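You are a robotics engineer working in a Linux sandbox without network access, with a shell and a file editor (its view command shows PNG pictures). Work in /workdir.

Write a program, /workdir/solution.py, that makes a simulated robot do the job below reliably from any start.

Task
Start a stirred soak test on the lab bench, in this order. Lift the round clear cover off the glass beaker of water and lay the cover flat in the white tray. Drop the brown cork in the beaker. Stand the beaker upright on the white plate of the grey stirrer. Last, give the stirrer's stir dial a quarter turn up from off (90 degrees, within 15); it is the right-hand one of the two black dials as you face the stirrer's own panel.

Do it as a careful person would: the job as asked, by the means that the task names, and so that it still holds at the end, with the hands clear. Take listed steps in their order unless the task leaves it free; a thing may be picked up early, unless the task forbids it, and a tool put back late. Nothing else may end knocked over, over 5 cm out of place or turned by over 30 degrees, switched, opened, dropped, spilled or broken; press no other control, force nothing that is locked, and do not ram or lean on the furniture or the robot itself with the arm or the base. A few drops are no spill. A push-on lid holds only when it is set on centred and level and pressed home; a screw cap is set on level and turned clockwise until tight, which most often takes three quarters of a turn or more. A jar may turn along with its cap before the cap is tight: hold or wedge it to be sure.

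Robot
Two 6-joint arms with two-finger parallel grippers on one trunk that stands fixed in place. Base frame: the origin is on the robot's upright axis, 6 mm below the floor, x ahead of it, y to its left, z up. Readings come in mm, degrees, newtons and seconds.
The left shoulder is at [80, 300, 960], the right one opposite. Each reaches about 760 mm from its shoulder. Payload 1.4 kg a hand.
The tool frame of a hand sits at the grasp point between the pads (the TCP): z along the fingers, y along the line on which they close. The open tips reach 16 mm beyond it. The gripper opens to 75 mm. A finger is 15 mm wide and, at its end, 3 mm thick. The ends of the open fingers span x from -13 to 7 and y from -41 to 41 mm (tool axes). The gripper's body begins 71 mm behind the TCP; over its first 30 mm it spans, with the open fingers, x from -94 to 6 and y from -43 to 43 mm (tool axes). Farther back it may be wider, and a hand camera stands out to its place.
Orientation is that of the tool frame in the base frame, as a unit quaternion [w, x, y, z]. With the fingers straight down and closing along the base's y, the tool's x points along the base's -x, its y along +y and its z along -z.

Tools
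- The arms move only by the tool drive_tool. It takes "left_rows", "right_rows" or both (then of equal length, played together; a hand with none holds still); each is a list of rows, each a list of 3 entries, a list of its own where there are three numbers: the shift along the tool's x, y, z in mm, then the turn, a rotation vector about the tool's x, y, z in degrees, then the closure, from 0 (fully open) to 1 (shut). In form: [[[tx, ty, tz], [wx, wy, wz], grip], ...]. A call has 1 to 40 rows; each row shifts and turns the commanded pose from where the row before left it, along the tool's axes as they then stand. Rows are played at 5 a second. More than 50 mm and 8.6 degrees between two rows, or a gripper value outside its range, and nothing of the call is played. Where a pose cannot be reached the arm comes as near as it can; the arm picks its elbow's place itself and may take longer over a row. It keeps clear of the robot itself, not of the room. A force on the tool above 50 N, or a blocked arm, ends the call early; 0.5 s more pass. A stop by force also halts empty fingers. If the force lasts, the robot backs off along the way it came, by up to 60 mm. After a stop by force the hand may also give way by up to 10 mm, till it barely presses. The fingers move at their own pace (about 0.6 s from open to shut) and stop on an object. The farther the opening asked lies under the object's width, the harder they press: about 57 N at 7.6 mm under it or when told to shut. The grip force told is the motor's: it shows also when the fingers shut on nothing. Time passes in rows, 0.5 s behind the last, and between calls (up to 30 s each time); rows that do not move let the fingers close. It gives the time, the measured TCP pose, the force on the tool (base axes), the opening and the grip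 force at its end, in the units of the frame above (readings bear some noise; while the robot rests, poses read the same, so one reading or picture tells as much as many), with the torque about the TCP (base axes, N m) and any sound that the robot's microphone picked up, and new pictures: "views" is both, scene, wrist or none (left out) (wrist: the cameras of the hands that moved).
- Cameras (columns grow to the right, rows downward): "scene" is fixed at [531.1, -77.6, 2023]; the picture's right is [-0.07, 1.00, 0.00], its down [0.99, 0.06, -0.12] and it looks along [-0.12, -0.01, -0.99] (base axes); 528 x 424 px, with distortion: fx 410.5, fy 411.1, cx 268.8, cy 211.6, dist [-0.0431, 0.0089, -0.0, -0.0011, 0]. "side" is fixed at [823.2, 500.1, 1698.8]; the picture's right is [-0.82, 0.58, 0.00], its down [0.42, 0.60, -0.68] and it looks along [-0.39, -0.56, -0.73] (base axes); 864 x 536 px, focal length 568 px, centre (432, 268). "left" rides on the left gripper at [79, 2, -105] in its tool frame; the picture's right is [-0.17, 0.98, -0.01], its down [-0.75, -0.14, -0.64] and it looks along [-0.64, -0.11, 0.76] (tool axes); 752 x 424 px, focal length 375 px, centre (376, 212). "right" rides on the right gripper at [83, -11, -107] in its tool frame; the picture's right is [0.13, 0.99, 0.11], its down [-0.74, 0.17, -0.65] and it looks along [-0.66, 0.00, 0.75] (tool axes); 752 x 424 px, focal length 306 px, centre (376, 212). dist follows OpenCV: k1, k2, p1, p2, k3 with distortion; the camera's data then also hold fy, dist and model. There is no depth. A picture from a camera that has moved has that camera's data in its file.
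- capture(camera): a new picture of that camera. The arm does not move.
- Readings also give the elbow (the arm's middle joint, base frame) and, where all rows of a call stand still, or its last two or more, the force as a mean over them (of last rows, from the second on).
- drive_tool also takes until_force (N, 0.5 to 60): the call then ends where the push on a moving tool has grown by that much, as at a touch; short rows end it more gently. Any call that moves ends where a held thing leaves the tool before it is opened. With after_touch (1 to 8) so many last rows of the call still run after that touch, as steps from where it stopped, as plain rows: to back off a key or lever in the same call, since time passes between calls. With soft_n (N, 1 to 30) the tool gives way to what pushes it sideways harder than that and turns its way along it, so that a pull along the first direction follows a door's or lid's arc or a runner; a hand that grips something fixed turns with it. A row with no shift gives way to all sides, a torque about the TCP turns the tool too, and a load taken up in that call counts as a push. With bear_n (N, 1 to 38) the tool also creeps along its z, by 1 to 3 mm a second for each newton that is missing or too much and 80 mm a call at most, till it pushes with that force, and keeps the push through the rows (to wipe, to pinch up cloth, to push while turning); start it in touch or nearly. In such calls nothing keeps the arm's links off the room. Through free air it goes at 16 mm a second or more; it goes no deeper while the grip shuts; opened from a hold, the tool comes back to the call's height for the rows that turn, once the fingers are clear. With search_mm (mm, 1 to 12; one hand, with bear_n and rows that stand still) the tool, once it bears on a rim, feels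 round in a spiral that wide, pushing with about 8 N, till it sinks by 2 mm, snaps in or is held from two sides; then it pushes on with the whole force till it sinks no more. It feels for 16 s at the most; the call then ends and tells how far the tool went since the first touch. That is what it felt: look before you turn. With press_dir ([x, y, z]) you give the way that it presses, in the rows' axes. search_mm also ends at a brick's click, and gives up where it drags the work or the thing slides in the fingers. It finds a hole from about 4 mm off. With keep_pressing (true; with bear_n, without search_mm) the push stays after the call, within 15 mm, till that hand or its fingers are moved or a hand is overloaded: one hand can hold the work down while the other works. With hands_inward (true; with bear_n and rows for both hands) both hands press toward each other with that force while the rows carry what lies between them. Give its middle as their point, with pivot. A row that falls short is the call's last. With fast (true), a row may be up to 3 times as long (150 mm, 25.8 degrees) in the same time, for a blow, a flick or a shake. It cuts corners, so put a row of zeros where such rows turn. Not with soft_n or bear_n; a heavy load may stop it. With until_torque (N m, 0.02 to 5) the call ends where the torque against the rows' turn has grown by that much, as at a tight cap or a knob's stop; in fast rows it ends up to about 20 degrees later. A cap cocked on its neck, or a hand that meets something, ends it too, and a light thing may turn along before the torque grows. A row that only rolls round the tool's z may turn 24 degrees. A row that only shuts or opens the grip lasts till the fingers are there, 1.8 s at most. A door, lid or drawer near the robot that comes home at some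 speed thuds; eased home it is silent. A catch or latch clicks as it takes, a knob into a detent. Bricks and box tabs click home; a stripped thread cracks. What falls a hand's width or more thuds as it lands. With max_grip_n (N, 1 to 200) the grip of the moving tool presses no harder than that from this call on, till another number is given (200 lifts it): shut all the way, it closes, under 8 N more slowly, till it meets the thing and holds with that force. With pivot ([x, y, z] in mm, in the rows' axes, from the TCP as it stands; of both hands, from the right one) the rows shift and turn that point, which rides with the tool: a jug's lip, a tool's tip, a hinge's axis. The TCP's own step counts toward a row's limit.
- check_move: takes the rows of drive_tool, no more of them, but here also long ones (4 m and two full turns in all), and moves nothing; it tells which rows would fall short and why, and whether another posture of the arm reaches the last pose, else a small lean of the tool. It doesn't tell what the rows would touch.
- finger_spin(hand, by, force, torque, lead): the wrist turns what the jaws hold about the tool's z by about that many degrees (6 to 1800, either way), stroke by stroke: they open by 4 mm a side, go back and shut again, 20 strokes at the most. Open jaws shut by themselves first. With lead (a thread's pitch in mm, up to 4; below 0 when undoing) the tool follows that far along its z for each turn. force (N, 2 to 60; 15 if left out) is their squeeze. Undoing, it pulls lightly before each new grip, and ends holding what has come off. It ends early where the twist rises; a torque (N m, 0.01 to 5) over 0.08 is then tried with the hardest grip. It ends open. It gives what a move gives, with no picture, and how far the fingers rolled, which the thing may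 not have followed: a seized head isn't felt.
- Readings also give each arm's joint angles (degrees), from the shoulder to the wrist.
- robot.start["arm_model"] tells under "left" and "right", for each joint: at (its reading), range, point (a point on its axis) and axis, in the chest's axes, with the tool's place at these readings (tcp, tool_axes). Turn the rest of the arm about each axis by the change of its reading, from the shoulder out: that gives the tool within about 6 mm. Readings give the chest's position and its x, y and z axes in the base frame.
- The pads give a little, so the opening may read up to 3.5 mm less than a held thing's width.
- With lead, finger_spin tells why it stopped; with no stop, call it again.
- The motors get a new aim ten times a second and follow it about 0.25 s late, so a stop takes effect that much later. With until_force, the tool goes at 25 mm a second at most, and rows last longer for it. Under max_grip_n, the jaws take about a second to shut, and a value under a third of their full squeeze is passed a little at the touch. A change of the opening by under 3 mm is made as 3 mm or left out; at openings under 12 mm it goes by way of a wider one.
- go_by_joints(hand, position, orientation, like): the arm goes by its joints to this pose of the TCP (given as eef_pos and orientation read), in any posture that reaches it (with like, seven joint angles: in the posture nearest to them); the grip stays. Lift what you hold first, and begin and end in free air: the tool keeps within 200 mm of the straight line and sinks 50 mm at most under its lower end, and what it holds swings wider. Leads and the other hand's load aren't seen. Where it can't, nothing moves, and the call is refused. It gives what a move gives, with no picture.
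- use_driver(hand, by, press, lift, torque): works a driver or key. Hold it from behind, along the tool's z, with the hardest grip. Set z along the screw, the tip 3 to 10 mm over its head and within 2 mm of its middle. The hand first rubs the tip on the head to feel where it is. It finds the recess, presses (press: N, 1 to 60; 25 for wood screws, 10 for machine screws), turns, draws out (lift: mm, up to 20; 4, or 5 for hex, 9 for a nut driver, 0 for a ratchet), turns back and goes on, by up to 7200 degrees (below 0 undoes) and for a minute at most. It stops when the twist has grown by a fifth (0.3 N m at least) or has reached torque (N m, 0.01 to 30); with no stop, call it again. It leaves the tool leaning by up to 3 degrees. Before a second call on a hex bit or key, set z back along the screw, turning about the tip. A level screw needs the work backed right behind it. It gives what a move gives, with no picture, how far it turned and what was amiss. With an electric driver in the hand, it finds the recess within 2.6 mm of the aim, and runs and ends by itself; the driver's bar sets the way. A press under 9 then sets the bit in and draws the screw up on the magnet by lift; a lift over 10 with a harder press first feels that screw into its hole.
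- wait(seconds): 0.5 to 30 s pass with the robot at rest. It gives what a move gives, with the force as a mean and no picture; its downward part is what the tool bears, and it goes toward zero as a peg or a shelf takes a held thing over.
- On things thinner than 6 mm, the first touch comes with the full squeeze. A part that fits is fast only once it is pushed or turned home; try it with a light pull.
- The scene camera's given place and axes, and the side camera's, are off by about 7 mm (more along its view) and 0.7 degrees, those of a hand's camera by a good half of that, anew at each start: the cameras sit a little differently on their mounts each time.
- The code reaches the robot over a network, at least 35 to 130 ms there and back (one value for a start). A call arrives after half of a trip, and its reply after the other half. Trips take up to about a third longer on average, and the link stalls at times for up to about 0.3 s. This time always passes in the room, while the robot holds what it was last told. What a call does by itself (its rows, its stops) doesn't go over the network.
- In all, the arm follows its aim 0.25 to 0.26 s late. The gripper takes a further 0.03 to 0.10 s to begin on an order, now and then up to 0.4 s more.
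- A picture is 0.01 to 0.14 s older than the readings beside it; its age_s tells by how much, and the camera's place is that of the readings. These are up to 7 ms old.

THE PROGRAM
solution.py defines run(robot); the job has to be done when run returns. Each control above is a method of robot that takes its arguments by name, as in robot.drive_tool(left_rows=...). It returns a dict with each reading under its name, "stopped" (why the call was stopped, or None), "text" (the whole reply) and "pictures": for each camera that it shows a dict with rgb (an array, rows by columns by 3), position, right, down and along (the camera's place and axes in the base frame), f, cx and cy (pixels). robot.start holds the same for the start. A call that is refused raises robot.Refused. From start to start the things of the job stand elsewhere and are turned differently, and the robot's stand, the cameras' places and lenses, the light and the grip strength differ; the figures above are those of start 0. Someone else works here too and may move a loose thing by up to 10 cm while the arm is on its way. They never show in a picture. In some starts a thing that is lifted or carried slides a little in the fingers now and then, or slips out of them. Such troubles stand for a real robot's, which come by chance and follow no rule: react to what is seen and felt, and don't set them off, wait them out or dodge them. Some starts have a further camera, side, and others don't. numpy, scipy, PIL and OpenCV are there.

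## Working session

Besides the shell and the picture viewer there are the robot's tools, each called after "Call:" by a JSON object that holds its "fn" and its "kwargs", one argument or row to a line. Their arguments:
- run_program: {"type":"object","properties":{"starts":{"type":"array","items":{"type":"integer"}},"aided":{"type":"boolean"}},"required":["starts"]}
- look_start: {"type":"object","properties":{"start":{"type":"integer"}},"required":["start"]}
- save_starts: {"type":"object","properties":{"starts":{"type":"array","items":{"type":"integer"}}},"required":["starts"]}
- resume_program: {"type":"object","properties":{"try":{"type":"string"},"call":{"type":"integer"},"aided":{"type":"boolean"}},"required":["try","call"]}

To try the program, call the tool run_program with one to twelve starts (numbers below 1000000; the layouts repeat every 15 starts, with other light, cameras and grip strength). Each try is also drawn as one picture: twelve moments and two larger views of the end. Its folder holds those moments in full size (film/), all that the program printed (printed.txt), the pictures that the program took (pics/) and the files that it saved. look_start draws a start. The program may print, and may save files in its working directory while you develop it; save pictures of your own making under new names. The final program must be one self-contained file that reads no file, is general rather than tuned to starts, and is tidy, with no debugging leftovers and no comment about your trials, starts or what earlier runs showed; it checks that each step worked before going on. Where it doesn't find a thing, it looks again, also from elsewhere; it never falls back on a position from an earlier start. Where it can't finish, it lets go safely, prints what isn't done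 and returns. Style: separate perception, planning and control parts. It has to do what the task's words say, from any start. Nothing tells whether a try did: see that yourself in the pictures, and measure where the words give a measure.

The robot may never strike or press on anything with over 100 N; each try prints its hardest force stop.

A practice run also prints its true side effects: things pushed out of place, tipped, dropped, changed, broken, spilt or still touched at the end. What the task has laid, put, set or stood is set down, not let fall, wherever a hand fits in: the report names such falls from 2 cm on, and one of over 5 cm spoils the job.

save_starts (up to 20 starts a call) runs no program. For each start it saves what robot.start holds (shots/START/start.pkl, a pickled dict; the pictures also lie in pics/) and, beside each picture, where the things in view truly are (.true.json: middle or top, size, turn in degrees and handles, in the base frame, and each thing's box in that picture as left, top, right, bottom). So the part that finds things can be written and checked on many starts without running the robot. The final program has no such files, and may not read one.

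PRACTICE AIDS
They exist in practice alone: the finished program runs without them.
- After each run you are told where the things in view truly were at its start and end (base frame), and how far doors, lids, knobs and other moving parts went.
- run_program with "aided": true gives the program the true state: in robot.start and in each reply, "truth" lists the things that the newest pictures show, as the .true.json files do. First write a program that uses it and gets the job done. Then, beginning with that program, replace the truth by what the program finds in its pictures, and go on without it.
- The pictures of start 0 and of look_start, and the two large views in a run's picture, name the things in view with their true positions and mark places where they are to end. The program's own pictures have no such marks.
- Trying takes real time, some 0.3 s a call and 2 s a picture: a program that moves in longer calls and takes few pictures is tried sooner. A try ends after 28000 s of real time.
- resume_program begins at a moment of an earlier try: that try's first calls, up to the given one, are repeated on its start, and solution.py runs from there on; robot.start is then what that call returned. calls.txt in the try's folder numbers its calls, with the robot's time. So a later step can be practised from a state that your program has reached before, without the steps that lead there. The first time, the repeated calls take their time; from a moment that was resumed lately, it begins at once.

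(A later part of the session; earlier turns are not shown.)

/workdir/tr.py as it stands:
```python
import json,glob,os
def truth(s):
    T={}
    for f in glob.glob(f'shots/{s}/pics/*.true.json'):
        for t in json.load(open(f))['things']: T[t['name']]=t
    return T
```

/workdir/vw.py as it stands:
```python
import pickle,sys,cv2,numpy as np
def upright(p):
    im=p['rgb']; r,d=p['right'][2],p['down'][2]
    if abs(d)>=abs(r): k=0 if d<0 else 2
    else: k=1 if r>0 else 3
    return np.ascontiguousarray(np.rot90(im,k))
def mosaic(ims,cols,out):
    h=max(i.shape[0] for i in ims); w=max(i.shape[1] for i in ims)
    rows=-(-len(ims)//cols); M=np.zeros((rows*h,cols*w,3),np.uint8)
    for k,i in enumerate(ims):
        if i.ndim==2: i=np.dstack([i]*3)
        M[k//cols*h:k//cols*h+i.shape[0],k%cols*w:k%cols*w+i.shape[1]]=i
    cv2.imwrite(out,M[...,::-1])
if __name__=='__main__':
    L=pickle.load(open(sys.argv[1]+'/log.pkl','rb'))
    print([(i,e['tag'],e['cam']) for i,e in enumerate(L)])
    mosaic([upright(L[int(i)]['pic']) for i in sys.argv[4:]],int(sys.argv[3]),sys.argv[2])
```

Call:
{"fn": "run_program", "kwargs": {
  "starts": [100,101,102,103,104,105,106,107]
}}

```text
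start 100: the program ran to its end; ended at 235 s after 119 calls; force stops 0; side effects: none; picture: runs/014_start100/film.png
truly, at the start (base frame, mm): sample pot lid middle [636.0, 12.0, 948.0], turned 164.0 degrees; white weighing tray top [610.0, -145.0, 858.0], turned 1.0 degrees; agglomerate cork middle [582.0, 372.0, 865.0], turned 176.0 degrees; lab beaker middle [638.0, 11.0, 899.0], turned 164.0 degrees; plate top [689.0, 195.0, 950.0], turned -84.0 degrees; stirrer plate stir dial middle [543.0, 135.0, 901.0], turned to 0.0 degrees (shut 0.0, open 180.0); stirrer plate heat dial middle [534.0, 222.0, 901.0], turned to 270.0 degrees (shut 270.0, open 0.0); water jug middle [540.0, -456.0, 923.0], turned -49.0 degrees; weighing tray middle [610.0, -145.0, 869.0], turned 1.0 degrees; lab bottle middle [587.0, 531.0, 917.0], turned -69.0 degrees; wet bench right drawer middle [620.0, -148.0, 744.0], slid to -0.0 (shut 0.0, open 320.0); stirrer plate middle [674.0, 193.0, 902.0], turned -84.0 degrees; cap middle [587.0, 531.0, 973.0], turned -69.0 degrees; wet bench left drawer middle [657.0, 460.0, 744.0], slid to 0.0 (shut 0.0, open 320.0); lab balance tare button middle [803.0, -309.0, 913.0], slid to -0.0 (shut 0.0, open 2.0); soak jar middle [615.0, -682.0, 905.0], turned -43.0 degrees
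truly, at the end (base frame, mm): sample pot lid middle [618.0, -144.0, 860.0], turned 151.0 degrees; white weighing tray top [610.0, -145.0, 858.0], turned 1.0 degrees; agglomerate cork middle [695.0, 194.0, 976.0], turned 137.0 degrees; lab beaker middle [694.0, 192.0, 996.0], turned 150.0 degrees; plate top [689.0, 195.0, 950.0], turned -84.0 degrees; stirrer plate stir dial middle [543.0, 135.0, 901.0], turned to 90.1 degrees (shut 0.0, open 180.0); water jug middle [540.0, -456.0, 923.0], turned -49.0 degrees; stirrer plate heat dial middle [534.0, 222.0, 901.0], turned to 270.0 degrees (shut 270.0, open 0.0); cap middle [587.0, 531.0, 973.0], turned -69.0 degrees
truly, parts that move: stirrer plate stir dial turns from 0 (shut) to 180 (open) degrees: 0 at the start, 0 to 90.3 on the way, 90.1 at the end; stirrer plate heat dial turns from 270 (shut) to 0 (open) degrees: 270 at the start, 270 to 270 on the way, 270 at the end; wet bench right drawer slides from 0 (shut) to 320 (open) mm: -0 at the start, -0 to -0 on the way, -0 at the end; wet bench left drawer slides from 0 (shut) to 320 (open) mm: 0 at the start, 0 to 0 on the way, 0 at the end; lab balance tare button slides from 0 (shut) to 2 (open) mm: -0 at the start, -0 to -0 on the way, -0 at the end; lab balance side door slides from 0 (shut) to 104 (open) mm: 0 at the start, 0 to 0 on the way, 0 at the end
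The soak test is running.

start 101: the program ran to its end; ended at 811 s after 312 calls; force stops 0; side effects: beaker tipped; spilled 52 ml or g; beaker was dropped, not set down; something was spilt; picture: runs/014_start101/film.png
truly, at the start (base frame, mm): sample pot lid middle [680.0, -127.0, 948.0], turned -169.0 degrees; white weighing tray top [714.0, -281.0, 858.0], turned 82.0 degrees; agglomerate cork middle [618.0, 242.0, 865.0], turned 180.0 degrees; lab beaker middle [681.0, -126.0, 900.0], turned -169.0 degrees; plate top [744.0, 56.0, 950.0], turned -77.0 degrees; stirrer plate stir dial middle [607.0, -22.0, 902.0], turned to 0.0 degrees (shut 0.0, open 180.0); lab bottle middle [603.0, 405.0, 917.0], turned -114.0 degrees; cap middle [603.0, 405.0, 973.0], turned -114.0 degrees; stirrer plate heat dial middle [587.0, 63.0, 902.0], turned to 270.0 degrees (shut 270.0, open 0.0); weighing tray middle [714.0, -281.0, 868.0], turned 82.0 degrees; wet bench left drawer middle [687.0, 333.0, 745.0], slid to 0.0 (shut 0.0, open 319.0); wet bench right drawer middle [686.0, -273.0, 745.0], slid to -0.0 (shut 0.0, open 319.0); water jug middle [600.0, -575.0, 929.0], turned -37.0 degrees; sponge middle [642.0, 589.0, 870.0]; stirrer plate middle [729.0, 52.0, 902.0], turned -77.0 degrees
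truly, at the end (base frame, mm): sample pot lid middle [719.0, -281.0, 860.0], turned 176.0 degrees; white weighing tray top [714.0, -281.0, 858.0], turned 82.0 degrees; lab beaker middle [679.0, -103.0, 886.0], turned 105.0 degrees; plate top [744.0, 56.0, 950.0], turned -77.0 degrees; stirrer plate stir dial middle [607.0, -22.0, 902.0], turned to 0.0 degrees (shut 0.0, open 180.0); cap middle [603.0, 405.0, 973.0], turned -114.0 degrees; lab bottle middle [603.0, 405.0, 917.0], turned -114.0 degrees
truly, parts that move: stirrer plate stir dial turns from 0 (shut) to 180 (open) degrees: 0 at the start, 0 to 0 on the way, 0 at the end; stirrer plate heat dial turns from 270 (shut) to 0 (open) degrees: 270 at the start, 270 to 270 on the way, 270 at the end; wet bench left drawer slides from 0 (shut) to 319 (open) mm: 0 at the start, 0 to 0 on the way, 0 at the end; wet bench right drawer slides from 0 (shut) to 319 (open) mm: -0 at the start, -0 to -0 on the way, -0 at the end; lab balance tare button slides from 0 (shut) to 2 (open) mm: -0 at the start, -0 to -0 on the way, -0 at the end; lab balance side door slides from 0 (shut) to 104 (open) mm: 0 at the start, 0 to 0 on the way, 0 at the end
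Setback: the left arm stopped short (stopped in row 7 (left hand): the held thing left the tool; the commanded pose is now the measured one)
Setback: the beaker is nowhere to be seen
Setback: the beaker is nowhere to be seen
Setback: the beaker is nowhere to be seen
Setback: the beaker is nowhere to be seen
Setback: the beaker is nowhere to be seen
Not done: stand the beaker on the stirrer, turn the stir dial, clear the hands

start 102: the program ran to its end; ended at 199 s after 103 calls; force stops 0; side effects: none; picture: runs/014_start102/film.png
truly, at the start (base frame, mm): sample pot lid middle [668.0, 83.0, 919.0], turned -160.0 degrees; white weighing tray top [709.0, -160.0, 831.0], turned 0.0 degrees; agglomerate cork middle [557.0, 439.0, 838.0], turned -174.0 degrees; lab beaker middle [669.0, 84.0, 872.0], turned -160.0 degrees; plate top [678.0, 273.0, 922.0], turned -73.0 degrees; stirrer plate stir dial middle [548.0, 190.0, 874.0], turned to 0.0 degrees (shut 0.0, open 180.0); stirrer plate heat dial middle [524.0, 271.0, 874.0], turned to 270.0 degrees (shut 270.0, open 0.0); stirrer plate middle [664.0, 269.0, 874.0], turned -73.0 degrees; water jug middle [700.0, -338.0, 893.0], turned -49.0 degrees; lab bottle middle [539.0, 587.0, 889.0], turned -143.0 degrees; cap middle [539.0, 587.0, 944.0], turned -143.0 degrees; weighing tray middle [709.0, -160.0, 841.0], turned 0.0 degrees; wet bench left drawer middle [615.0, 535.0, 720.0], slid to 0.0 (shut 0.0, open 313.0); soak jar middle [652.0, -566.0, 878.0], turned -109.0 degrees; wet bench right drawer middle [676.0, -57.0, 720.0], slid to -0.0 (shut 0.0, open 313.0)
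truly, at the end (base frame, mm): sample pot lid middle [716.0, -158.0, 833.0], turned -180.0 degrees; white weighing tray top [709.0, -160.0, 831.0], turned 0.0 degrees; agglomerate cork middle [677.0, 278.0, 947.0], turned 160.0 degrees; lab beaker middle [680.0, 276.0, 966.0], turned -161.0 degrees; plate top [678.0, 273.0, 922.0], turned -73.0 degrees; stirrer plate stir dial middle [548.0, 190.0, 874.0], turned to 90.3 degrees (shut 0.0, open 180.0); stirrer plate heat dial middle [524.0, 271.0, 874.0], turned to 270.0 degrees (shut 270.0, open 0.0); cap middle [539.0, 587.0, 944.0], turned -143.0 degrees
truly, parts that move: stirrer plate stir dial turns from 0 (shut) to 180 (open) degrees: 0 at the start, 0 to 90.8 on the way, 90.3 at the end; stirrer plate heat dial turns from 270 (shut) to 0 (open) degrees: 270 at the start, 270 to 270 on the way, 270 at the end; wet bench left drawer slides from 0 (shut) to 313 (open) mm: 0 at the start, 0 to 0 on the way, 0 at the end; wet bench right drawer slides from 0 (shut) to 313 (open) mm: -0 at the start, -0 to -0 on the way, -0 at the end; lab balance tare button slides from 0 (shut) to 2 (open) mm: -0 at the start, -0 to -0 on the way, -0 at the end; lab balance side door slides from 0 (shut) to 102 (open) mm: 0 at the start, 0 to 0 on the way, 0 at the end
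The soak test is running.

start 103: the program ran to its end; ended at 206 s after 107 calls; force stops 0; side effects: none; picture: runs/014_start103/film.png
truly, at the start (base frame, mm): sample pot lid middle [648.0, -3.0, 953.0], turned -171.0 degrees; white weighing tray top [613.0, -185.0, 862.0], turned -102.0 degrees; agglomerate cork middle [552.0, 353.0, 869.0], turned -176.0 degrees; lab beaker middle [650.0, -3.0, 904.0], turned -171.0 degrees; plate top [675.0, 190.0, 955.0], turned -82.0 degrees; stirrer plate stir dial middle [530.0, 127.0, 906.0], turned to 0.0 degrees (shut 0.0, open 180.0); stirrer plate heat dial middle [518.0, 214.0, 906.0], turned to 270.0 degrees (shut 270.0, open 0.0); weighing tray middle [613.0, -185.0, 873.0], turned -102.0 degrees; water jug middle [631.0, -388.0, 937.0], turned -72.0 degrees; lab bottle middle [542.0, 516.0, 929.0], turned -89.0 degrees; cap middle [542.0, 516.0, 993.0], turned -89.0 degrees; stirrer plate middle [661.0, 188.0, 907.0], turned -82.0 degrees; wet bench left drawer middle [615.0, 451.0, 747.0], slid to 0.0 (shut 0.0, open 323.0); wet bench right drawer middle [659.0, -162.0, 747.0], slid to -0.0 (shut 0.0, open 323.0); sponge middle [542.0, 699.0, 874.0]
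truly, at the end (base frame, mm): sample pot lid middle [620.0, -185.0, 864.0], turned 177.0 degrees; white weighing tray top [613.0, -185.0, 862.0], turned -102.0 degrees; agglomerate cork middle [683.0, 189.0, 981.0], turned 148.0 degrees; lab beaker middle [681.0, 190.0, 1002.0], turned -175.0 degrees; plate top [675.0, 190.0, 955.0], turned -83.0 degrees; stirrer plate stir dial middle [530.0, 127.0, 906.0], turned to 90.2 degrees (shut 0.0, open 180.0); stirrer plate heat dial middle [518.0, 214.0, 906.0], turned to 270.0 degrees (shut 270.0, open 0.0); cap middle [542.0, 516.0, 993.0], turned -89.0 degrees; lab bottle middle [542.0, 516.0, 929.0], turned -89.0 degrees; water jug middle [631.0, -388.0, 937.0], turned -72.0 degrees
truly, parts that move: stirrer plate stir dial turns from 0 (shut) to 180 (open) degrees: 0 at the start, 0 to 90.5 on the way, 90.2 at the end; stirrer plate heat dial turns from 270 (shut) to 0 (open) degrees: 270 at the start, 270 to 270 on the way, 270 at the end; wet bench left drawer slides from 0 (shut) to 323 (open) mm: 0 at the start, 0 to 0 on the way, 0 at the end; wet bench right drawer slides from 0 (shut) to 323 (open) mm: -0 at the start, -0 to -0 on the way, -0 at the end; lab balance tare button slides from 0 (shut) to 2 (open) mm: -0 at the start, -0 to -0 on the way, -0 at the end; lab balance side door slides from 0 (shut) to 105 (open) mm: 0 at the start, 0 to 0 on the way, 0 at the end
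The soak test is running.

start 104: the program ran to its end; ended at 205 s after 103 calls; force stops 0; side effects: none; picture: runs/014_start104/film.png
truly, at the start (base frame, mm): sample pot lid middle [512.0, -480.0, 938.0], turned 115.0 degrees; white weighing tray top [359.0, -622.0, 848.0], turned -51.0 degrees; agglomerate cork middle [745.0, -195.0, 856.0], turned 128.0 degrees; lab beaker middle [512.0, -482.0, 890.0], turned 115.0 degrees; plate top [667.0, -386.0, 941.0], turned -155.0 degrees; stirrer plate stir dial middle [565.0, -267.0, 892.0], turned to 0.0 degrees (shut 0.0, open 180.0); water jug middle [171.0, -733.0, 920.0], turned -93.0 degrees; weighing tray middle [359.0, -622.0, 859.0], turned -51.0 degrees; wet bench right drawer middle [384.0, -566.0, 736.0], slid to 0.0 (shut 0.0, open 318.0); lab balance tare button middle [385.0, -809.0, 903.0], slid to -0.0 (shut 0.0, open 2.0); soak jar middle [-79.0, -821.0, 898.0], turned -156.0 degrees; soak jar middle [-18.0, -914.0, 898.0], turned -180.0 degrees; soak jar middle [61.0, -984.0, 898.0], turned -168.0 degrees
truly, at the end (base frame, mm): sample pot lid middle [364.0, -627.0, 851.0], turned 108.0 degrees; white weighing tray top [360.0, -622.0, 848.0], turned -51.0 degrees; agglomerate cork middle [676.0, -387.0, 966.0], turned 128.0 degrees; lab beaker middle [671.0, -387.0, 986.0], turned 128.0 degrees; plate top [667.0, -386.0, 941.0], turned -155.0 degrees; stirrer plate stir dial middle [565.0, -267.0, 892.0], turned to 89.8 degrees (shut 0.0, open 180.0)
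truly, parts that move: stirrer plate stir dial turns from 0 (shut) to 180 (open) degrees: 0 at the start, 0 to 89.8 on the way, 89.8 at the end; wet bench right drawer slides from 0 (shut) to 318 (open) mm: 0 at the start, 0 to 0 on the way, 0 at the end; lab balance tare button slides from 0 (shut) to 2 (open) mm: -0 at the start, -0 to -0 on the way, -0 at the end; stirrer plate heat dial turns from 270 (shut) to 0 (open) degrees: 270 at the start, 270 to 270 on the way, 270 at the end; lab balance side door slides from 0 (shut) to 104 (open) mm: 0 at the start, 0 to 0 on the way, 0 at the end; wet bench left drawer slides from 0 (shut) to 318 (open) mm: 0 at the start, 0 to 0 on the way, 0 at the end
The soak test is running.

start 105: the program ran to its end; ended at 271 s after 142 calls; force stops 0; side effects: none; picture: runs/014_start105/film.png
truly, at the start (base frame, mm): sample pot lid middle [644.0, -151.0, 1038.0], turned -174.0 degrees; white weighing tray top [582.0, -381.0, 939.0], turned 99.0 degrees; agglomerate cork middle [606.0, 256.0, 947.0], turned 173.0 degrees; lab beaker middle [646.0, -151.0, 985.0], turned -174.0 degrees; plate top [698.0, 51.0, 1040.0], turned -98.0 degrees; stirrer plate stir dial middle [527.0, 28.0, 987.0], turned to 0.0 degrees (shut 0.0, open 180.0); stirrer plate heat dial middle [541.0, 122.0, 987.0], turned to 270.0 degrees (shut 270.0, open 0.0); lab bottle middle [618.0, 432.0, 1003.0], turned -48.0 degrees; weighing tray middle [582.0, -381.0, 951.0], turned 99.0 degrees; wet bench left drawer middle [693.0, 346.0, 816.0], slid to 0.0 (shut 0.0, open 350.0); wet bench right drawer middle [613.0, -313.0, 816.0], slid to -0.0 (shut 0.0, open 350.0); cap middle [618.0, 432.0, 1064.0], turned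 -48.0 degrees; water jug middle [490.0, -572.0, 1012.0], turned -57.0 degrees; stirrer plate middle [682.0, 53.0, 988.0], turned -98.0 degrees; sponge middle [675.0, 632.0, 952.0]
truly, at the end (base frame, mm): sample pot lid middle [590.0, -382.0, 942.0], turned 170.0 degrees; white weighing tray top [582.0, -381.0, 939.0], turned 99.0 degrees; agglomerate cork middle [669.0, 68.0, 1069.0], turned 38.0 degrees; lab beaker middle [668.0, 63.0, 1091.0], turned -135.0 degrees; plate top [698.0, 51.0, 1040.0], turned -98.0 degrees; stirrer plate stir dial middle [527.0, 28.0, 987.0], turned to 90.1 degrees (shut 0.0, open 180.0); water jug middle [490.0, -572.0, 1012.0], turned -57.0 degrees; stirrer plate heat dial middle [541.0, 122.0, 987.0], turned to 270.0 degrees (shut 270.0, open 0.0); weighing tray middle [582.0, -381.0, 951.0], turned 99.0 degrees; cap middle [618.0, 432.0, 1064.0], turned -48.0 degrees; lab bottle middle [618.0, 432.0, 1003.0], turned -48.0 degrees
truly, parts that move: stirrer plate stir dial turns from 0 (shut) to 180 (open) degrees: 0 at the start, 0 to 90.4 on the way, 90.1 at the end; stirrer plate heat dial turns from 270 (shut) to 0 (open) degrees: 270 at the start, 270 to 270 on the way, 270 at the end; wet bench left drawer slides from 0 (shut) to 350 (open) mm: 0 at the start, 0 to 0 on the way, 0 at the end; wet bench right drawer slides from 0 (shut) to 350 (open) mm: -0 at the start, -0 to -0 on the way, -0 at the end; lab balance tare button slides from 0 (shut) to 2 (open) mm: -0 at the start, -0 to -0 on the way, -0 at the end; lab balance side door slides from 0 (shut) to 114 (open) mm: 0 at the start, 0 to 0 on the way, 0 at the end
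The soak test is running.

start 106: the program ran to its end; ended at 236 s after 113 calls; force stops 0; side effects: none; picture: runs/014_start106/film.png
truly, at the start (base frame, mm): sample pot lid middle [658.0, -138.0, 933.0], turned -169.0 degrees; white weighing tray top [531.0, -255.0, 843.0], turned 80.0 degrees; agglomerate cork middle [584.0, 228.0, 851.0], turned -180.0 degrees; lab beaker middle [660.0, -138.0, 885.0], turned -169.0 degrees; plate top [695.0, 48.0, 935.0], turned -102.0 degrees; stirrer plate stir dial middle [539.0, 36.0, 887.0], turned to 0.0 degrees (shut 0.0, open 180.0); weighing tray middle [531.0, -255.0, 853.0], turned 80.0 degrees; lab bottle middle [567.0, 391.0, 907.0], turned -90.0 degrees; cap middle [567.0, 391.0, 967.0], turned -90.0 degrees; stirrer plate heat dial middle [557.0, 120.0, 887.0], turned to 270.0 degrees (shut 270.0, open 0.0); water jug middle [613.0, -507.0, 906.0], turned -35.0 degrees; wet bench right drawer middle [653.0, -283.0, 731.0], slid to 0.0 (shut 0.0, open 317.0); wet bench left drawer middle [652.0, 319.0, 731.0], slid to 0.0 (shut 0.0, open 317.0); sponge middle [598.0, 564.0, 855.0]; stirrer plate middle [680.0, 51.0, 887.0], turned -102.0 degrees; measuring cylinder middle [775.0, 507.0, 959.0], turned 171.0 degrees
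truly, at the end (base frame, mm): sample pot lid middle [538.0, -256.0, 845.0], turned 180.0 degrees; white weighing tray top [531.0, -255.0, 843.0], turned 80.0 degrees; agglomerate cork middle [693.0, 53.0, 960.0], turned 158.0 degrees; lab beaker middle [693.0, 48.0, 980.0], turned -164.0 degrees; plate top [695.0, 48.0, 935.0], turned -102.0 degrees; stirrer plate stir dial middle [539.0, 36.0, 887.0], turned to 90.0 degrees (shut 0.0, open 180.0); cap middle [567.0, 391.0, 967.0], turned -90.0 degrees; weighing tray middle [531.0, -255.0, 853.0], turned 80.0 degrees; lab bottle middle [567.0, 391.0, 907.0], turned -90.0 degrees; stirrer plate heat dial middle [557.0, 120.0, 887.0], turned to 270.0 degrees (shut 270.0, open 0.0)
truly, parts that move: stirrer plate stir dial turns from 0 (shut) to 180 (open) degrees: 0 at the start, 0 to 90.1 on the way, 90 at the end; stirrer plate heat dial turns from 270 (shut) to 0 (open) degrees: 270 at the start, 270 to 270 on the way, 270 at the end; wet bench right drawer slides from 0 (shut) to 317 (open) mm: 0 at the start, 0 to 0 on the way, 0 at the end; wet bench left drawer slides from 0 (shut) to 317 (open) mm: 0 at the start, 0 to 0 on the way, 0 at the end; lab balance tare button slides from 0 (shut) to 2 (open) mm: -0 at the start, -0 to -0 on the way, -0 at the end
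The soak test is running.

start 107: the program ran to its end; ended at 207 s after 111 calls; force stops 0; side effects: none; picture: runs/014_start107/film.png
truly, at the start (base frame, mm): sample pot lid middle [651.0, 130.0, 923.0], turned -167.0 degrees; white weighing tray top [611.0, -62.0, 836.0], turned 180.0 degrees; agglomerate cork middle [546.0, 491.0, 843.0], turned -174.0 degrees; lab beaker middle [653.0, 130.0, 876.0], turned -167.0 degrees; plate top [674.0, 312.0, 925.0], turned -84.0 degrees; stirrer plate stir dial middle [532.0, 256.0, 878.0], turned to 0.0 degrees (shut 0.0, open 180.0); stirrer plate heat dial middle [524.0, 339.0, 878.0], turned to 270.0 degrees (shut 270.0, open 0.0); stirrer plate middle [659.0, 310.0, 879.0], turned -84.0 degrees; water jug middle [681.0, -223.0, 904.0], turned -79.0 degrees; soak jar middle [624.0, -517.0, 888.0], turned -107.0 degrees; weighing tray middle [611.0, -62.0, 847.0], turned 180.0 degrees; lab bottle middle [531.0, 630.0, 891.0], turned -110.0 degrees; cap middle [531.0, 630.0, 944.0], turned -110.0 degrees; wet bench left drawer middle [604.0, 585.0, 726.0], slid to 0.0 (shut 0.0, open 310.0); soak jar middle [734.0, -516.0, 888.0], turned -132.0 degrees; wet bench right drawer middle [662.0, -1.0, 726.0], slid to -0.0 (shut 0.0, open 310.0)
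truly, at the end (base frame, mm): sample pot lid middle [616.0, -64.0, 838.0], turned -178.0 degrees; white weighing tray top [611.0, -62.0, 836.0], turned 180.0 degrees; agglomerate cork middle [678.0, 308.0, 950.0], turned -25.0 degrees; lab beaker middle [677.0, 310.0, 970.0], turned -159.0 degrees; plate top [674.0, 312.0, 925.0], turned -84.0 degrees; stirrer plate stir dial middle [532.0, 256.0, 878.0], turned to 89.9 degrees (shut 0.0, open 180.0); stirrer plate heat dial middle [524.0, 339.0, 878.0], turned to 270.0 degrees (shut 270.0, open 0.0)
truly, parts that move: stirrer plate stir dial turns from 0 (shut) to 180 (open) degrees: 0 at the start, 0 to 89.9 on the way, 89.9 at the end; stirrer plate heat dial turns from 270 (shut) to 0 (open) degrees: 270 at the start, 270 to 270 on the way, 270 at the end; wet bench left drawer slides from 0 (shut) to 310 (open) mm: 0 at the start, 0 to 0 on the way, 0 at the end; wet bench right drawer slides from 0 (shut) to 310 (open) mm: -0 at the start, -0 to -0 on the way, -0 at the end; lab balance tare button slides from 0 (shut) to 2 (open) mm: -0 at the start, -0 to -0 on the way, -0 at the end; lab balance side door slides from 0 (shut) to 101 (open) mm: 0 at the start, 0 to 0 on the way, 0 at the end
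The soak test is running.
```

View /workdir/runs/014_start101/film.png

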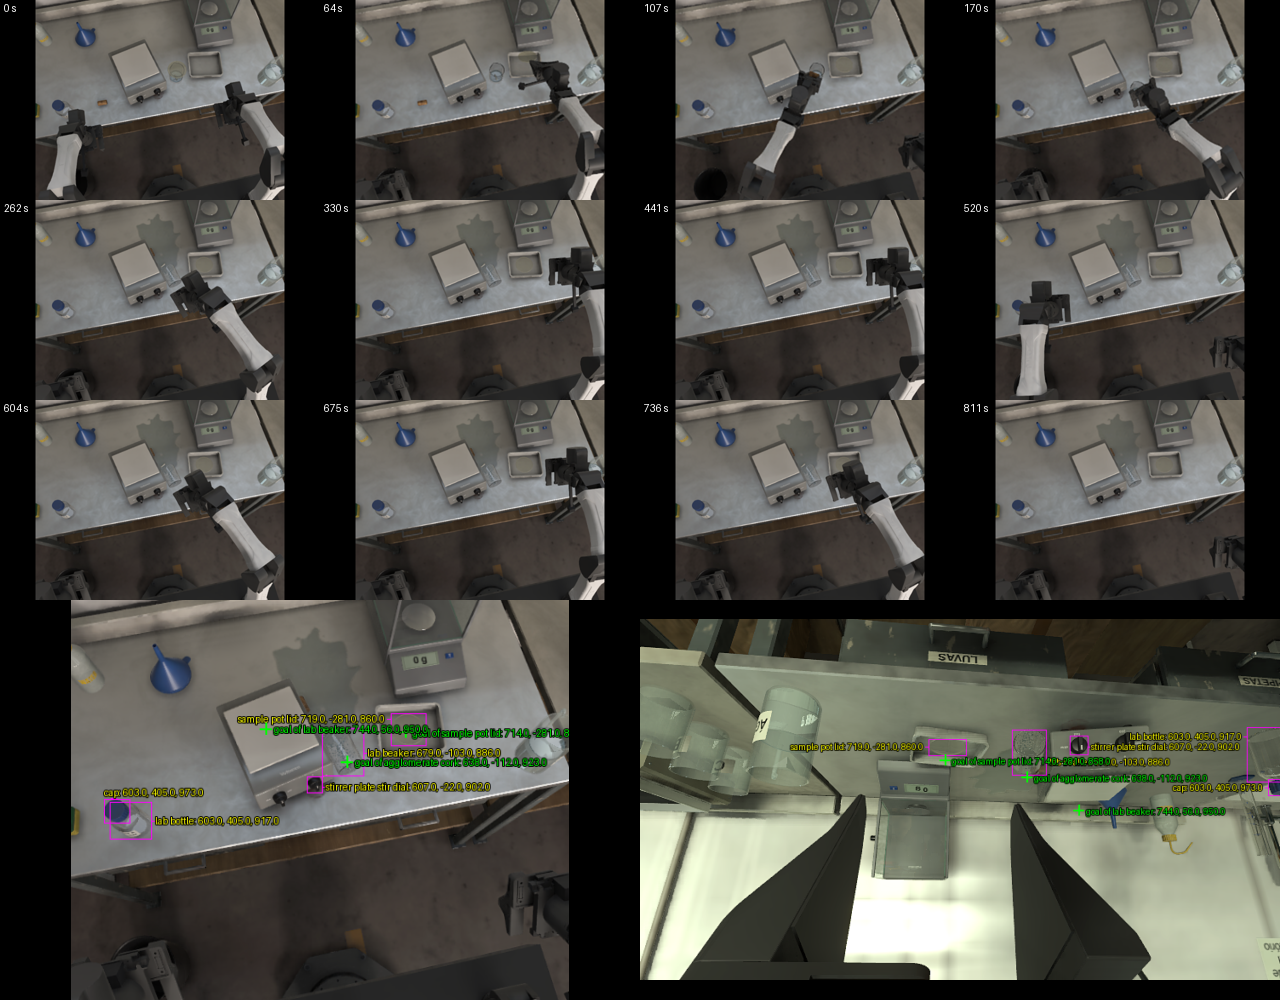

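```bash
cd /workdir && ls runs/014_start101 runs/014_start101/pics | head -80; sed -n 1,125p runs/014_start101/calls.txt | cut -c1-220
```

```text
runs/014_start101:
calls.txt
film
film.png
pics
printed.txt
solution.py

runs/014_start101/pics:
000_left.json
000_left.png
000_right.json
000_right.png
000_scene.json
000_scene.png
000_side.json
000_side.png
009_scene.json
009_scene.png
010_side.json
010_side.png
011_scene.json
011_scene.png
012_side.json
012_side.png
013_left.json
013_left.png
014_right.json
014_right.png
017_right.json
017_right.png
021_right.json
021_right.png
023_right.json
023_right.png
030_right.json
030_right.png
033_right.json
033_right.png
040_right.json
040_right.png
045_left.json
045_left.png
049_left.json
049_left.png
052_left.json
052_left.png
059_left.json
059_left.png
062_left.json
062_left.png
064_left.json
064_left.png
075_scene.json
075_scene.png
076_side.json
076_side.png
077_right.json
077_right.png
078_scene.json
078_scene.png
079_side.json
079_side.png
083_right.json
083_right.png
085_right.json
085_right.png
092_right.json
092_right.png
099_right.json
099_right.png
102_right.json
102_right.png
105_right.json
105_right.png
112_right.json
112_right.png
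118_left.json
118_left.png
121_left.json
1 2.2 s drive_tool
2 4.6 s drive_tool
3 5.4 s go_by_joints
4 7.5 s drive_tool
5 9.9 s drive_tool
6 10.6 s go_by_joints
7 10.7 s capture
8 10.7 s capture
9 11.9 s capture
10 12.1 s capture
11 12.4 s capture
12 12.8 s capture
13 40.8 s drive_tool
14 40.9 s capture
15 43.1 s drive_tool
16 49.0 s drive_tool
17 49.0 s capture
18 51.7 s drive_tool
19 51.7 s capture
20 53.5 s drive_tool
21 54.6 s drive_tool
22 55.6 s drive_tool
23 57.1 s drive_tool
24 58.9 s drive_tool
25 59.0 s capture
26 63.6 s drive_tool
27 63.6 s capture
28 66.7 s drive_tool
29 68.0 s drive_tool
30 69.6 s drive_tool
31 71.5 s drive_tool
32 73.9 s drive_tool
33 74.0 s capture
34 79.6 s drive_tool
35 80.4 s go_by_joints
36 84.5 s drive_tool
37 84.6 s capture
38 86.8 s drive_tool
39 89.4 s drive_tool
40 89.4 s capture
41 91.9 s drive_tool
42 92.0 s capture
43 93.8 s drive_tool
44 95.0 s drive_tool
45 96.0 s drive_tool
46 97.5 s drive_tool
47 100.3 s drive_tool
48 100.3 s capture
49 107.2 s drive_tool
50 107.2 s capture
51 109.2 s drive_tool
52 109.3 s capture
53 111.9 s drive_tool
54 113.3 s drive_tool
55 114.8 s drive_tool
56 117.0 s drive_tool
57 123.5 s drive_tool
58 124.2 s go_by_joints
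59 128.0 s drive_tool
60 129.7 s drive_tool
61 129.8 s capture
62 129.9 s capture
63 130.1 s capture
64 130.7 s capture
65 130.9 s capture
66 143.2 s drive_tool
67 145.4 s drive_tool
68 145.4 s capture
69 148.0 s drive_tool
70 148.0 s capture
71 150.2 s drive_tool
72 151.1 s drive_tool
73 152.3 s drive_tool
74 153.4 s drive_tool
75 154.4 s drive_tool
76 154.4 s capture
77 156.9 s drive_tool
78 158.2 s drive_tool
79 159.4 s drive_tool
80 160.6 s drive_tool
81 161.7 s drive_tool
82 161.8 s capture
83 163.9 s drive_tool
84 165.1 s drive_tool
85 165.1 s capture
86 169.9 s drive_tool
87 170.0 s capture
88 171.9 s drive_tool
89 174.4 s drive_tool
90 175.4 s drive_tool
91 176.9 s drive_tool
92 180.7 s drive_tool
93 180.7 s capture
94 192.6 s drive_tool
95 193.3 s go_by_joints
96 194.9 s drive_tool
97 200.3 s drive_tool
98 200.4 s capture
99 202.8 s drive_tool
100 202.8 s capture
101 204.9 s drive_tool
102 206.2 s drive_tool
103 207.4 s drive_tool
104 208.3 s drive_tool
105 208.4 s capture
106 210.7 s drive_tool
107 212.0 s drive_tool
108 213.3 s drive_tool
109 214.5 s drive_tool
110 215.6 s drive_tool
111 216.9 s drive_tool
112 218.1 s drive_tool
113 218.1 s capture
114 220.3 s drive_tool
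115 221.7 s drive_tool
116 221.8 s capture
117 224.8 s drive_tool
118 226.2 s drive_tool
119 231.8 s drive_tool
120 232.6 s go_by_joints
121 234.3 s drive_tool
122 235.7 s drive_tool
123 235.7 s capture
124 235.9 s capture
125 236.1 s capture
```

```bash
cd /workdir && ls runs/014_start101/pics/*.png | sed -n 34,50p; cat dev.py; cat src/z_debug.py; cat fm.py
```

```text
runs/014_start101/pics/112_right.png
runs/014_start101/pics/118_left.png
runs/014_start101/pics/121_left.png
runs/014_start101/pics/126_left.png
runs/014_start101/pics/135_left.png
runs/014_start101/pics/138_left.png
runs/014_start101/pics/146_scene.png
runs/014_start101/pics/147_side.png
runs/014_start101/pics/148_left.png
runs/014_start101/pics/149_right.png
runs/014_start101/pics/153_scene.png
runs/014_start101/pics/154_side.png
runs/014_start101/pics/155_right.png
runs/014_start101/pics/158_scene.png
runs/014_start101/pics/159_side.png
runs/014_start101/pics/160_right.png
runs/014_start101/pics/166_scene.png
import pickle,sys,time,glob,os
os.environ['OMP_NUM_THREADS']='1'; os.environ['OPENBLAS_NUM_THREADS']='1'
for f in sorted(glob.glob('/workdir/src/[a-h]_*.py')): exec(compile(open(f).read(),f,'exec'))
from tr import *
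from vw import mosaic
cv2.setNumThreads(0)
np.set_printoptions(precision=2,suppress=True,linewidth=200)
def draw(v,o,k=1):
    im=cv2.resize(v.picture.rgb,None,fx=k,fy=k,interpolation=cv2.INTER_CUBIC); off,st=o.offsets(3.0)
    for (x,y),d,w in zip(o.spots,off,st): cv2.circle(im,(int(round((x+.5)*k-.5)),int(round((y+.5)*k-.5))),1 if k>1 or v.source in HANDS else 0,(0,255,0) if abs(d)<1.2 and w>.3 else (255,0,0),-1)
    return np.ascontiguousarray(im[::-1,::-1]) if v.source in HANDS else im
def quat(q): return Rotation.from_quat([q[1], q[2], q[3], q[0]]).as_matrix()
def start_world(s):
    d=pickle.load(open(f'/workdir/shots/{s}/start.pkl','rb'))
    return d,World(d)
def saved_world(s):
    d,w=start_world(s); m,c,sl,w.holder=pickle.load(open(f'/workdir/shots/{s}/world.pkl','rb')); w.belief=Belief(m,c,sl); w.belief.set('dial',[0.],0.)
    w.clutter=clutter_map(w,View(w,'scene',d['pictures']['scene'])); w.angles={h:HOME for h in HANDS}
    return w
def why(w,f,*a):
    """closest-to-feasible candidates of a planning call"""
    def ch(world,plans,task,opening=None,ignored=()):
        R=[]
        for p in plans:
            qs=[posture(w,p.hand,x) for x in p.poses]
            if any(q is None for q in qs): continue
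            worst=(99,)
                c,r=arm_balls(w,p.hand,q,opening)
                for n,sd in hulls(w):
                    if n in ignored or w.holder.get(n)==p.hand: continue
                    for j in [0]:
                        g=sd.distance(c)-r; i=g.argmin(); worst=min(worst,(round(g[i],1),n,j,'pose',k,w.tool(p.hand,q).local(c[i]).round().tolist()))
            z=p.poses[0].R[:,2]; R.append((worst,p.hand,round(p.cost),round(wrapped(bearing(z)-azimuth(w,p.hand,p.poses[0].p))),round(-np.degrees(np.arcsin(z[2]))),qs[0].round().tolist()))
        print(task,len(R),'of',len(plans),'reachable')
        for r in sorted(R,reverse=True)[:3]: print('   ',r)
    g=f.__globals__; old=g['choose']; g['choose']=ch; f(w,*a); g['choose']=old
def replay(run,n):
    """world and view as they were at picture n of a run"""
    D=run if isinstance(run,dict) else pickle.load(open(f'/workdir/runs/{run}/looks.pkl','rb')); L=D['looks'][n-1]; w=World(D['start'])
    w.belief=Belief(*L['belief']); w.holder,w.angles,w.opening=L['holder'],L['angles'],L['opening']
    w.taken={k:Pose(*v) for k,v in L.get('taken',{}).items()}
    class R:
        start=D['start']
        def capture(s,camera): return dict(pictures={camera:L['pic']})
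    E=Eyes(R(),w); return w,E,E.view(L['cam']),{t['name']:t for t in L['truth'] or []}


# ---------------------------------------------------------------- dev only
import pickle, time, traceback, os
np.set_printoptions(precision=1, suppress=True, linewidth=250)
_out = open('out.txt', 'w'); _S = dict(n=0, calls=0, view=None, looks=[], clock=0, t0=time.time())
def log(*a): _out.write(' '.join(map(str, a)) + '\n'); _out.flush()
def _flush():
    v = _S['view']
    if v is None: return
    w = v.world; _S['view'] = None
    try:
        o = Outline(v, w.belief, w.things() + [v.source] * (v.source in HANDS), spacing=6); im = v.picture.rgb.copy(); off, st = o.offsets(3.0)
        for (x, y), d, k in zip(o.spots, off, st): cv2.circle(im, (int(round(x)), int(round(y))), 1 if v.source in HANDS else 0, (0, 255, 0) if abs(d) < 1.2 and k > .3 else (255, 0, 0), -1)
    except Exception: im = v.picture.rgb
    cv2.imwrite(f"f{_S['n']:02d}.jpg", (im[::-1, ::-1] if v.source in HANDS else im)[..., ::-1])
def _news(truth):
    for t in truth or []:
        if 'centre' in t:
            line = f"{'_'.join(t['name'].split()[-2:])} {[int(x) for x in t['centre']]} {t.get('tilt', t.get('now'))}"; old = _S.get(t['name']); _S[t['name']] = line
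            if old != line and (old or t['name'] in ('sample pot lid', 'lab beaker', 'agglomerate cork', 'weighing tray')): yield line
class _Robot:
    def __init__(s, r): s.r, s.start, s.Refused = r, r.start, r.Refused
    def drive_tool(s, **k):
        _flush(); r = s.r.drive_tool(**k); _S['calls'] += 1; _S['reply'] = r; _S['clock'] = r['clock']
        extra = [l for l in r['text'].split('\n') if not l.startswith(('left_', 'right_', 'chest', 'clock')) and l.strip()]
        if r['stopped'] or any(('sound' in l or 'heard' in l or 'reach' in l) for l in extra) or _S['calls'] == 1: log('   TEXT', r['stopped'], extra)
        return r
    def go_by_joints(s, **k):
        _flush(); q = _S['world'].angles[k['hand']]; r = s.r.go_by_joints(**k); _S['calls'] += 1; log('    zero', k['hand'], np.delete(r[k['hand'] + '_joint angles'], 2) - q, np.delete(k['like'], 2) - q, r['stopped']); return r
    def capture(s, camera):
        _flush(); r = s.r.capture(camera=camera); _S['calls'] += 1; _S['n'] += 1; w = _S['world']
        _S['looks'].append(dict(n=_S['n'], cam=camera, pic=r['pictures'][camera], truth=r.get('truth'), belief=(w.belief.mean.copy(), w.belief.covariance.copy(), dict(w.belief.slots)),
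                                holder=dict(w.holder), taken={k: (v.p, v.R) for k, v in w.taken.items()}, angles=dict(w.angles), opening=dict(w.opening)))
        log(f"  PIC {_S['n']} {camera} call {_S['calls']} t {_S['clock']:.0f}", *_news(r.get('truth')))
        return r
def _wrap(owner, name, after=None, before=None):
    f = owner[name] if isinstance(owner, dict) else getattr(owner, name)
    def g(*a, **k):
        b = before(*a, **k) if before else None
        r = f(*a, **k)
        if after: after(b, r, *a, **k)
        return r
    g.__name__ = name
    owner.__setitem__(name, g) if isinstance(owner, dict) else setattr(owner, name, g)
_R = []
def _seen(b, r, s, view, name, *a, **k):
    w = s.world; msg = ''
    if name in w.holder:
        P = w.pose(name); msg = f"{w.holder[name]} {P.p} tilt {np.degrees(np.arccos(min(1, P.R[2, 2]))):.1f}" + (f" moved {P.p - b}" if b is not None else '') + (f" in tool {w.tool(view.source).local(P.p)}" if getattr(view, 'source', 0) in HANDS else '')
        if name == 'tray': msg += f" {w.belief['tray'][2:]}"
        if name == 'beaker': msg += f" dia {70 * w.scale('beaker'):.1f}"
        if name == 'stirrer': msg += f" dials {w.belief['dial']}"
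    log('     seen', name, np.round(r, 2) if isinstance(r, float) else r, ' '.join(_R), msg); _R.clear()
def _viewed(b, r, s, source):
    _S['view'] = r; log('     anchors', ' '.join(_R), *([s.world.belief[f'{source} {g}'] for g in ('joints', 'base', 'mount', 'play')] if source in HANDS else [])); _R.clear()
def _followed(b, r, s, postures, *a, **k):
    w = s.world; R = _S['reply']; _S.setdefault('moves', []).append(dict(hand=s.hand, aim=s.aim.copy(), q=w.angles[s.hand].copy(), goal=postures[-1], start=b, sense=getattr(s, 'sense', None), n=len(postures), F=R[s.hand + '_force'], T=R[s.hand + '_torque'], load=w.holder.get('beaker') == s.hand))
    log(f"    {s.hand[0]} n{len(postures)} at {s.tool.p} miss {s.tool.p - w.tool(s.hand, postures[-1]).p} F {np.array(R[s.hand + '_force'])}", *([w.angles[s.hand].round()] if len(postures) > 3 else []))
def _chosen(b, r, w, plans, task, *a, **k):
    P = r.poses[0]; z = P.R[:, 2]
    log(f"  PLAN {task} {r.hand} c{r.cost:.0f} y{wrapped(bearing(z) - azimuth(w, r.hand, P.p)):.0f} p{-np.degrees(np.arcsin(z[2])):.0f} r{np.degrees(np.arctan2(P.R[2, 1], -P.R[2, 0])):.0f} {time.time() - b:.1f}s")
_wrap(World, '__init__', lambda b, r, s, st: _S.update(world=s))
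_wrap(globals(), 'sighting', lambda b, r, v, name, *a, **k: _R.append(f'{r.rating:.2f}'))
_wrap(globals(), 'choose', _chosen, lambda *a, **k: time.time())
_wrap(Eyes, 'view', _viewed)
for _n in ('follow', 'find'): _wrap(Eyes, _n, _seen, lambda s, v, name, *a, **k: s.world.pose(name).p if name in s.world.holder else None)
_wrap(Eyes, 'read_dial', lambda b, r, s, v: (log('     dial', r, ' '.join(_R), s.world.belief['dial']), _R.clear()))
_wrap(globals(), 'brown_in_beaker', lambda b, r, v: log(f'     afloat {v.source} {r:.2f}'))
_wrap(globals(), 'borne_out', lambda b, r, vs, name, o, seen: (log(f'       lead {o.source} {o.world.pose(name, r.belief).p} {seen.rating:.2f}', *_R, f'-> {r.rating:.2f}'), _R.clear()), lambda *a: _R.clear())
_wrap(Arm, 'follow', _followed, lambda s, *a, **k: s.world.angles[s.hand].copy())
_wrap(Arm, 'grip', lambda b, r, s, o, *a, **k: log(f"    {s.hand[0]} GRIP {o:.1f} -> {s.opening} {_S['reply'][s.hand + '_gripper_force']} shift {s.tool.p - b} F {_S['reply'][s.hand + '_force']}"), lambda s, *a, **k: s.tool.p)
_wrap(Arm, 'unload', lambda b, r, s, pose: log(f'    unload {b - pose.p} -> {s.tool.p - pose.p}', _S['reply'][s.hand + '_force']), lambda s, *a: s.tool.p)
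_wrap(Setback, '__init__', lambda b, r, s, *a: log('  SETBACK', *a))
for _n in ('survey', 'uncover', 'add_cork', 'move_beaker', 'turn_dial', 'regroup'): _wrap(Job, _n, None, lambda s, _n=_n: log('STEP', _n, f"call {_S['calls']} real {time.time() - _S['t0']:.0f}"))
_run = run
def run(robot):
    try: _run(_Robot(robot))
    except Exception: log(traceback.format_exc()); print('EXC', traceback.format_exc().split('\n')[-2])
    _flush(); log('END', f"calls {_S['calls']} real {time.time() - _S['t0']:.0f} clock {_S['clock']}")
    pickle.dump(dict(start=robot.start, looks=_S['looks'], moves=_S.get('moves')), open('looks.pkl', 'wb'))
import sys,cv2,glob
from vw import mosaic
k=float(sys.argv[1]); ims=[]
for a in sys.argv[2:]:
    if not a.isdigit(): d=glob.glob(f'runs/{a}')[0]; continue
    im=cv2.imread(f'{d}/f{int(a):02d}.jpg')
    if im is None: continue
    im=cv2.resize(im[...,::-1],None,fx=k,fy=k,interpolation=cv2.INTER_AREA if k<1 else cv2.INTER_CUBIC); cv2.putText(im,d.split('start')[-1]+':'+a,(4,16),0,.5,(255,255,0),2); ims.append(im)
mosaic(ims,max(1,min(len(ims),int(1600//max(i.shape[1] for i in ims)))),'v/a.png')
```

```bash
cd /workdir && cat > pm.py <<'E'
import sys,cv2,glob
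from vw import mosaic
k=float(sys.argv[1]); ims=[]
for a in sys.argv[2:]:
    if not a.isdigit(): d=glob.glob(f'runs/{a}')[0]; continue
    f=glob.glob(f'{d}/pics/{int(a):03d}_*.png')[0]; im=cv2.imread(f)
    if 'left' in f or 'right' in f: im=im[::-1,::-1]
    im=cv2.resize(im[...,::-1].copy(),None,fx=k,fy=k,interpolation=cv2.INTER_AREA if k<1 else cv2.INTER_CUBIC); cv2.putText(im,d.split('start')[-1]+':'+a,(4,16),0,.5,(255,255,0),2); ims.append(im)
mosaic(ims,max(1,min(len(ims),int(1600//max(i.shape[1] for i in ims)))),'v/a.png')
E
python3 pm.py 1 014_start101 121 126 135 138 92 102
```

```text
(no output)
```

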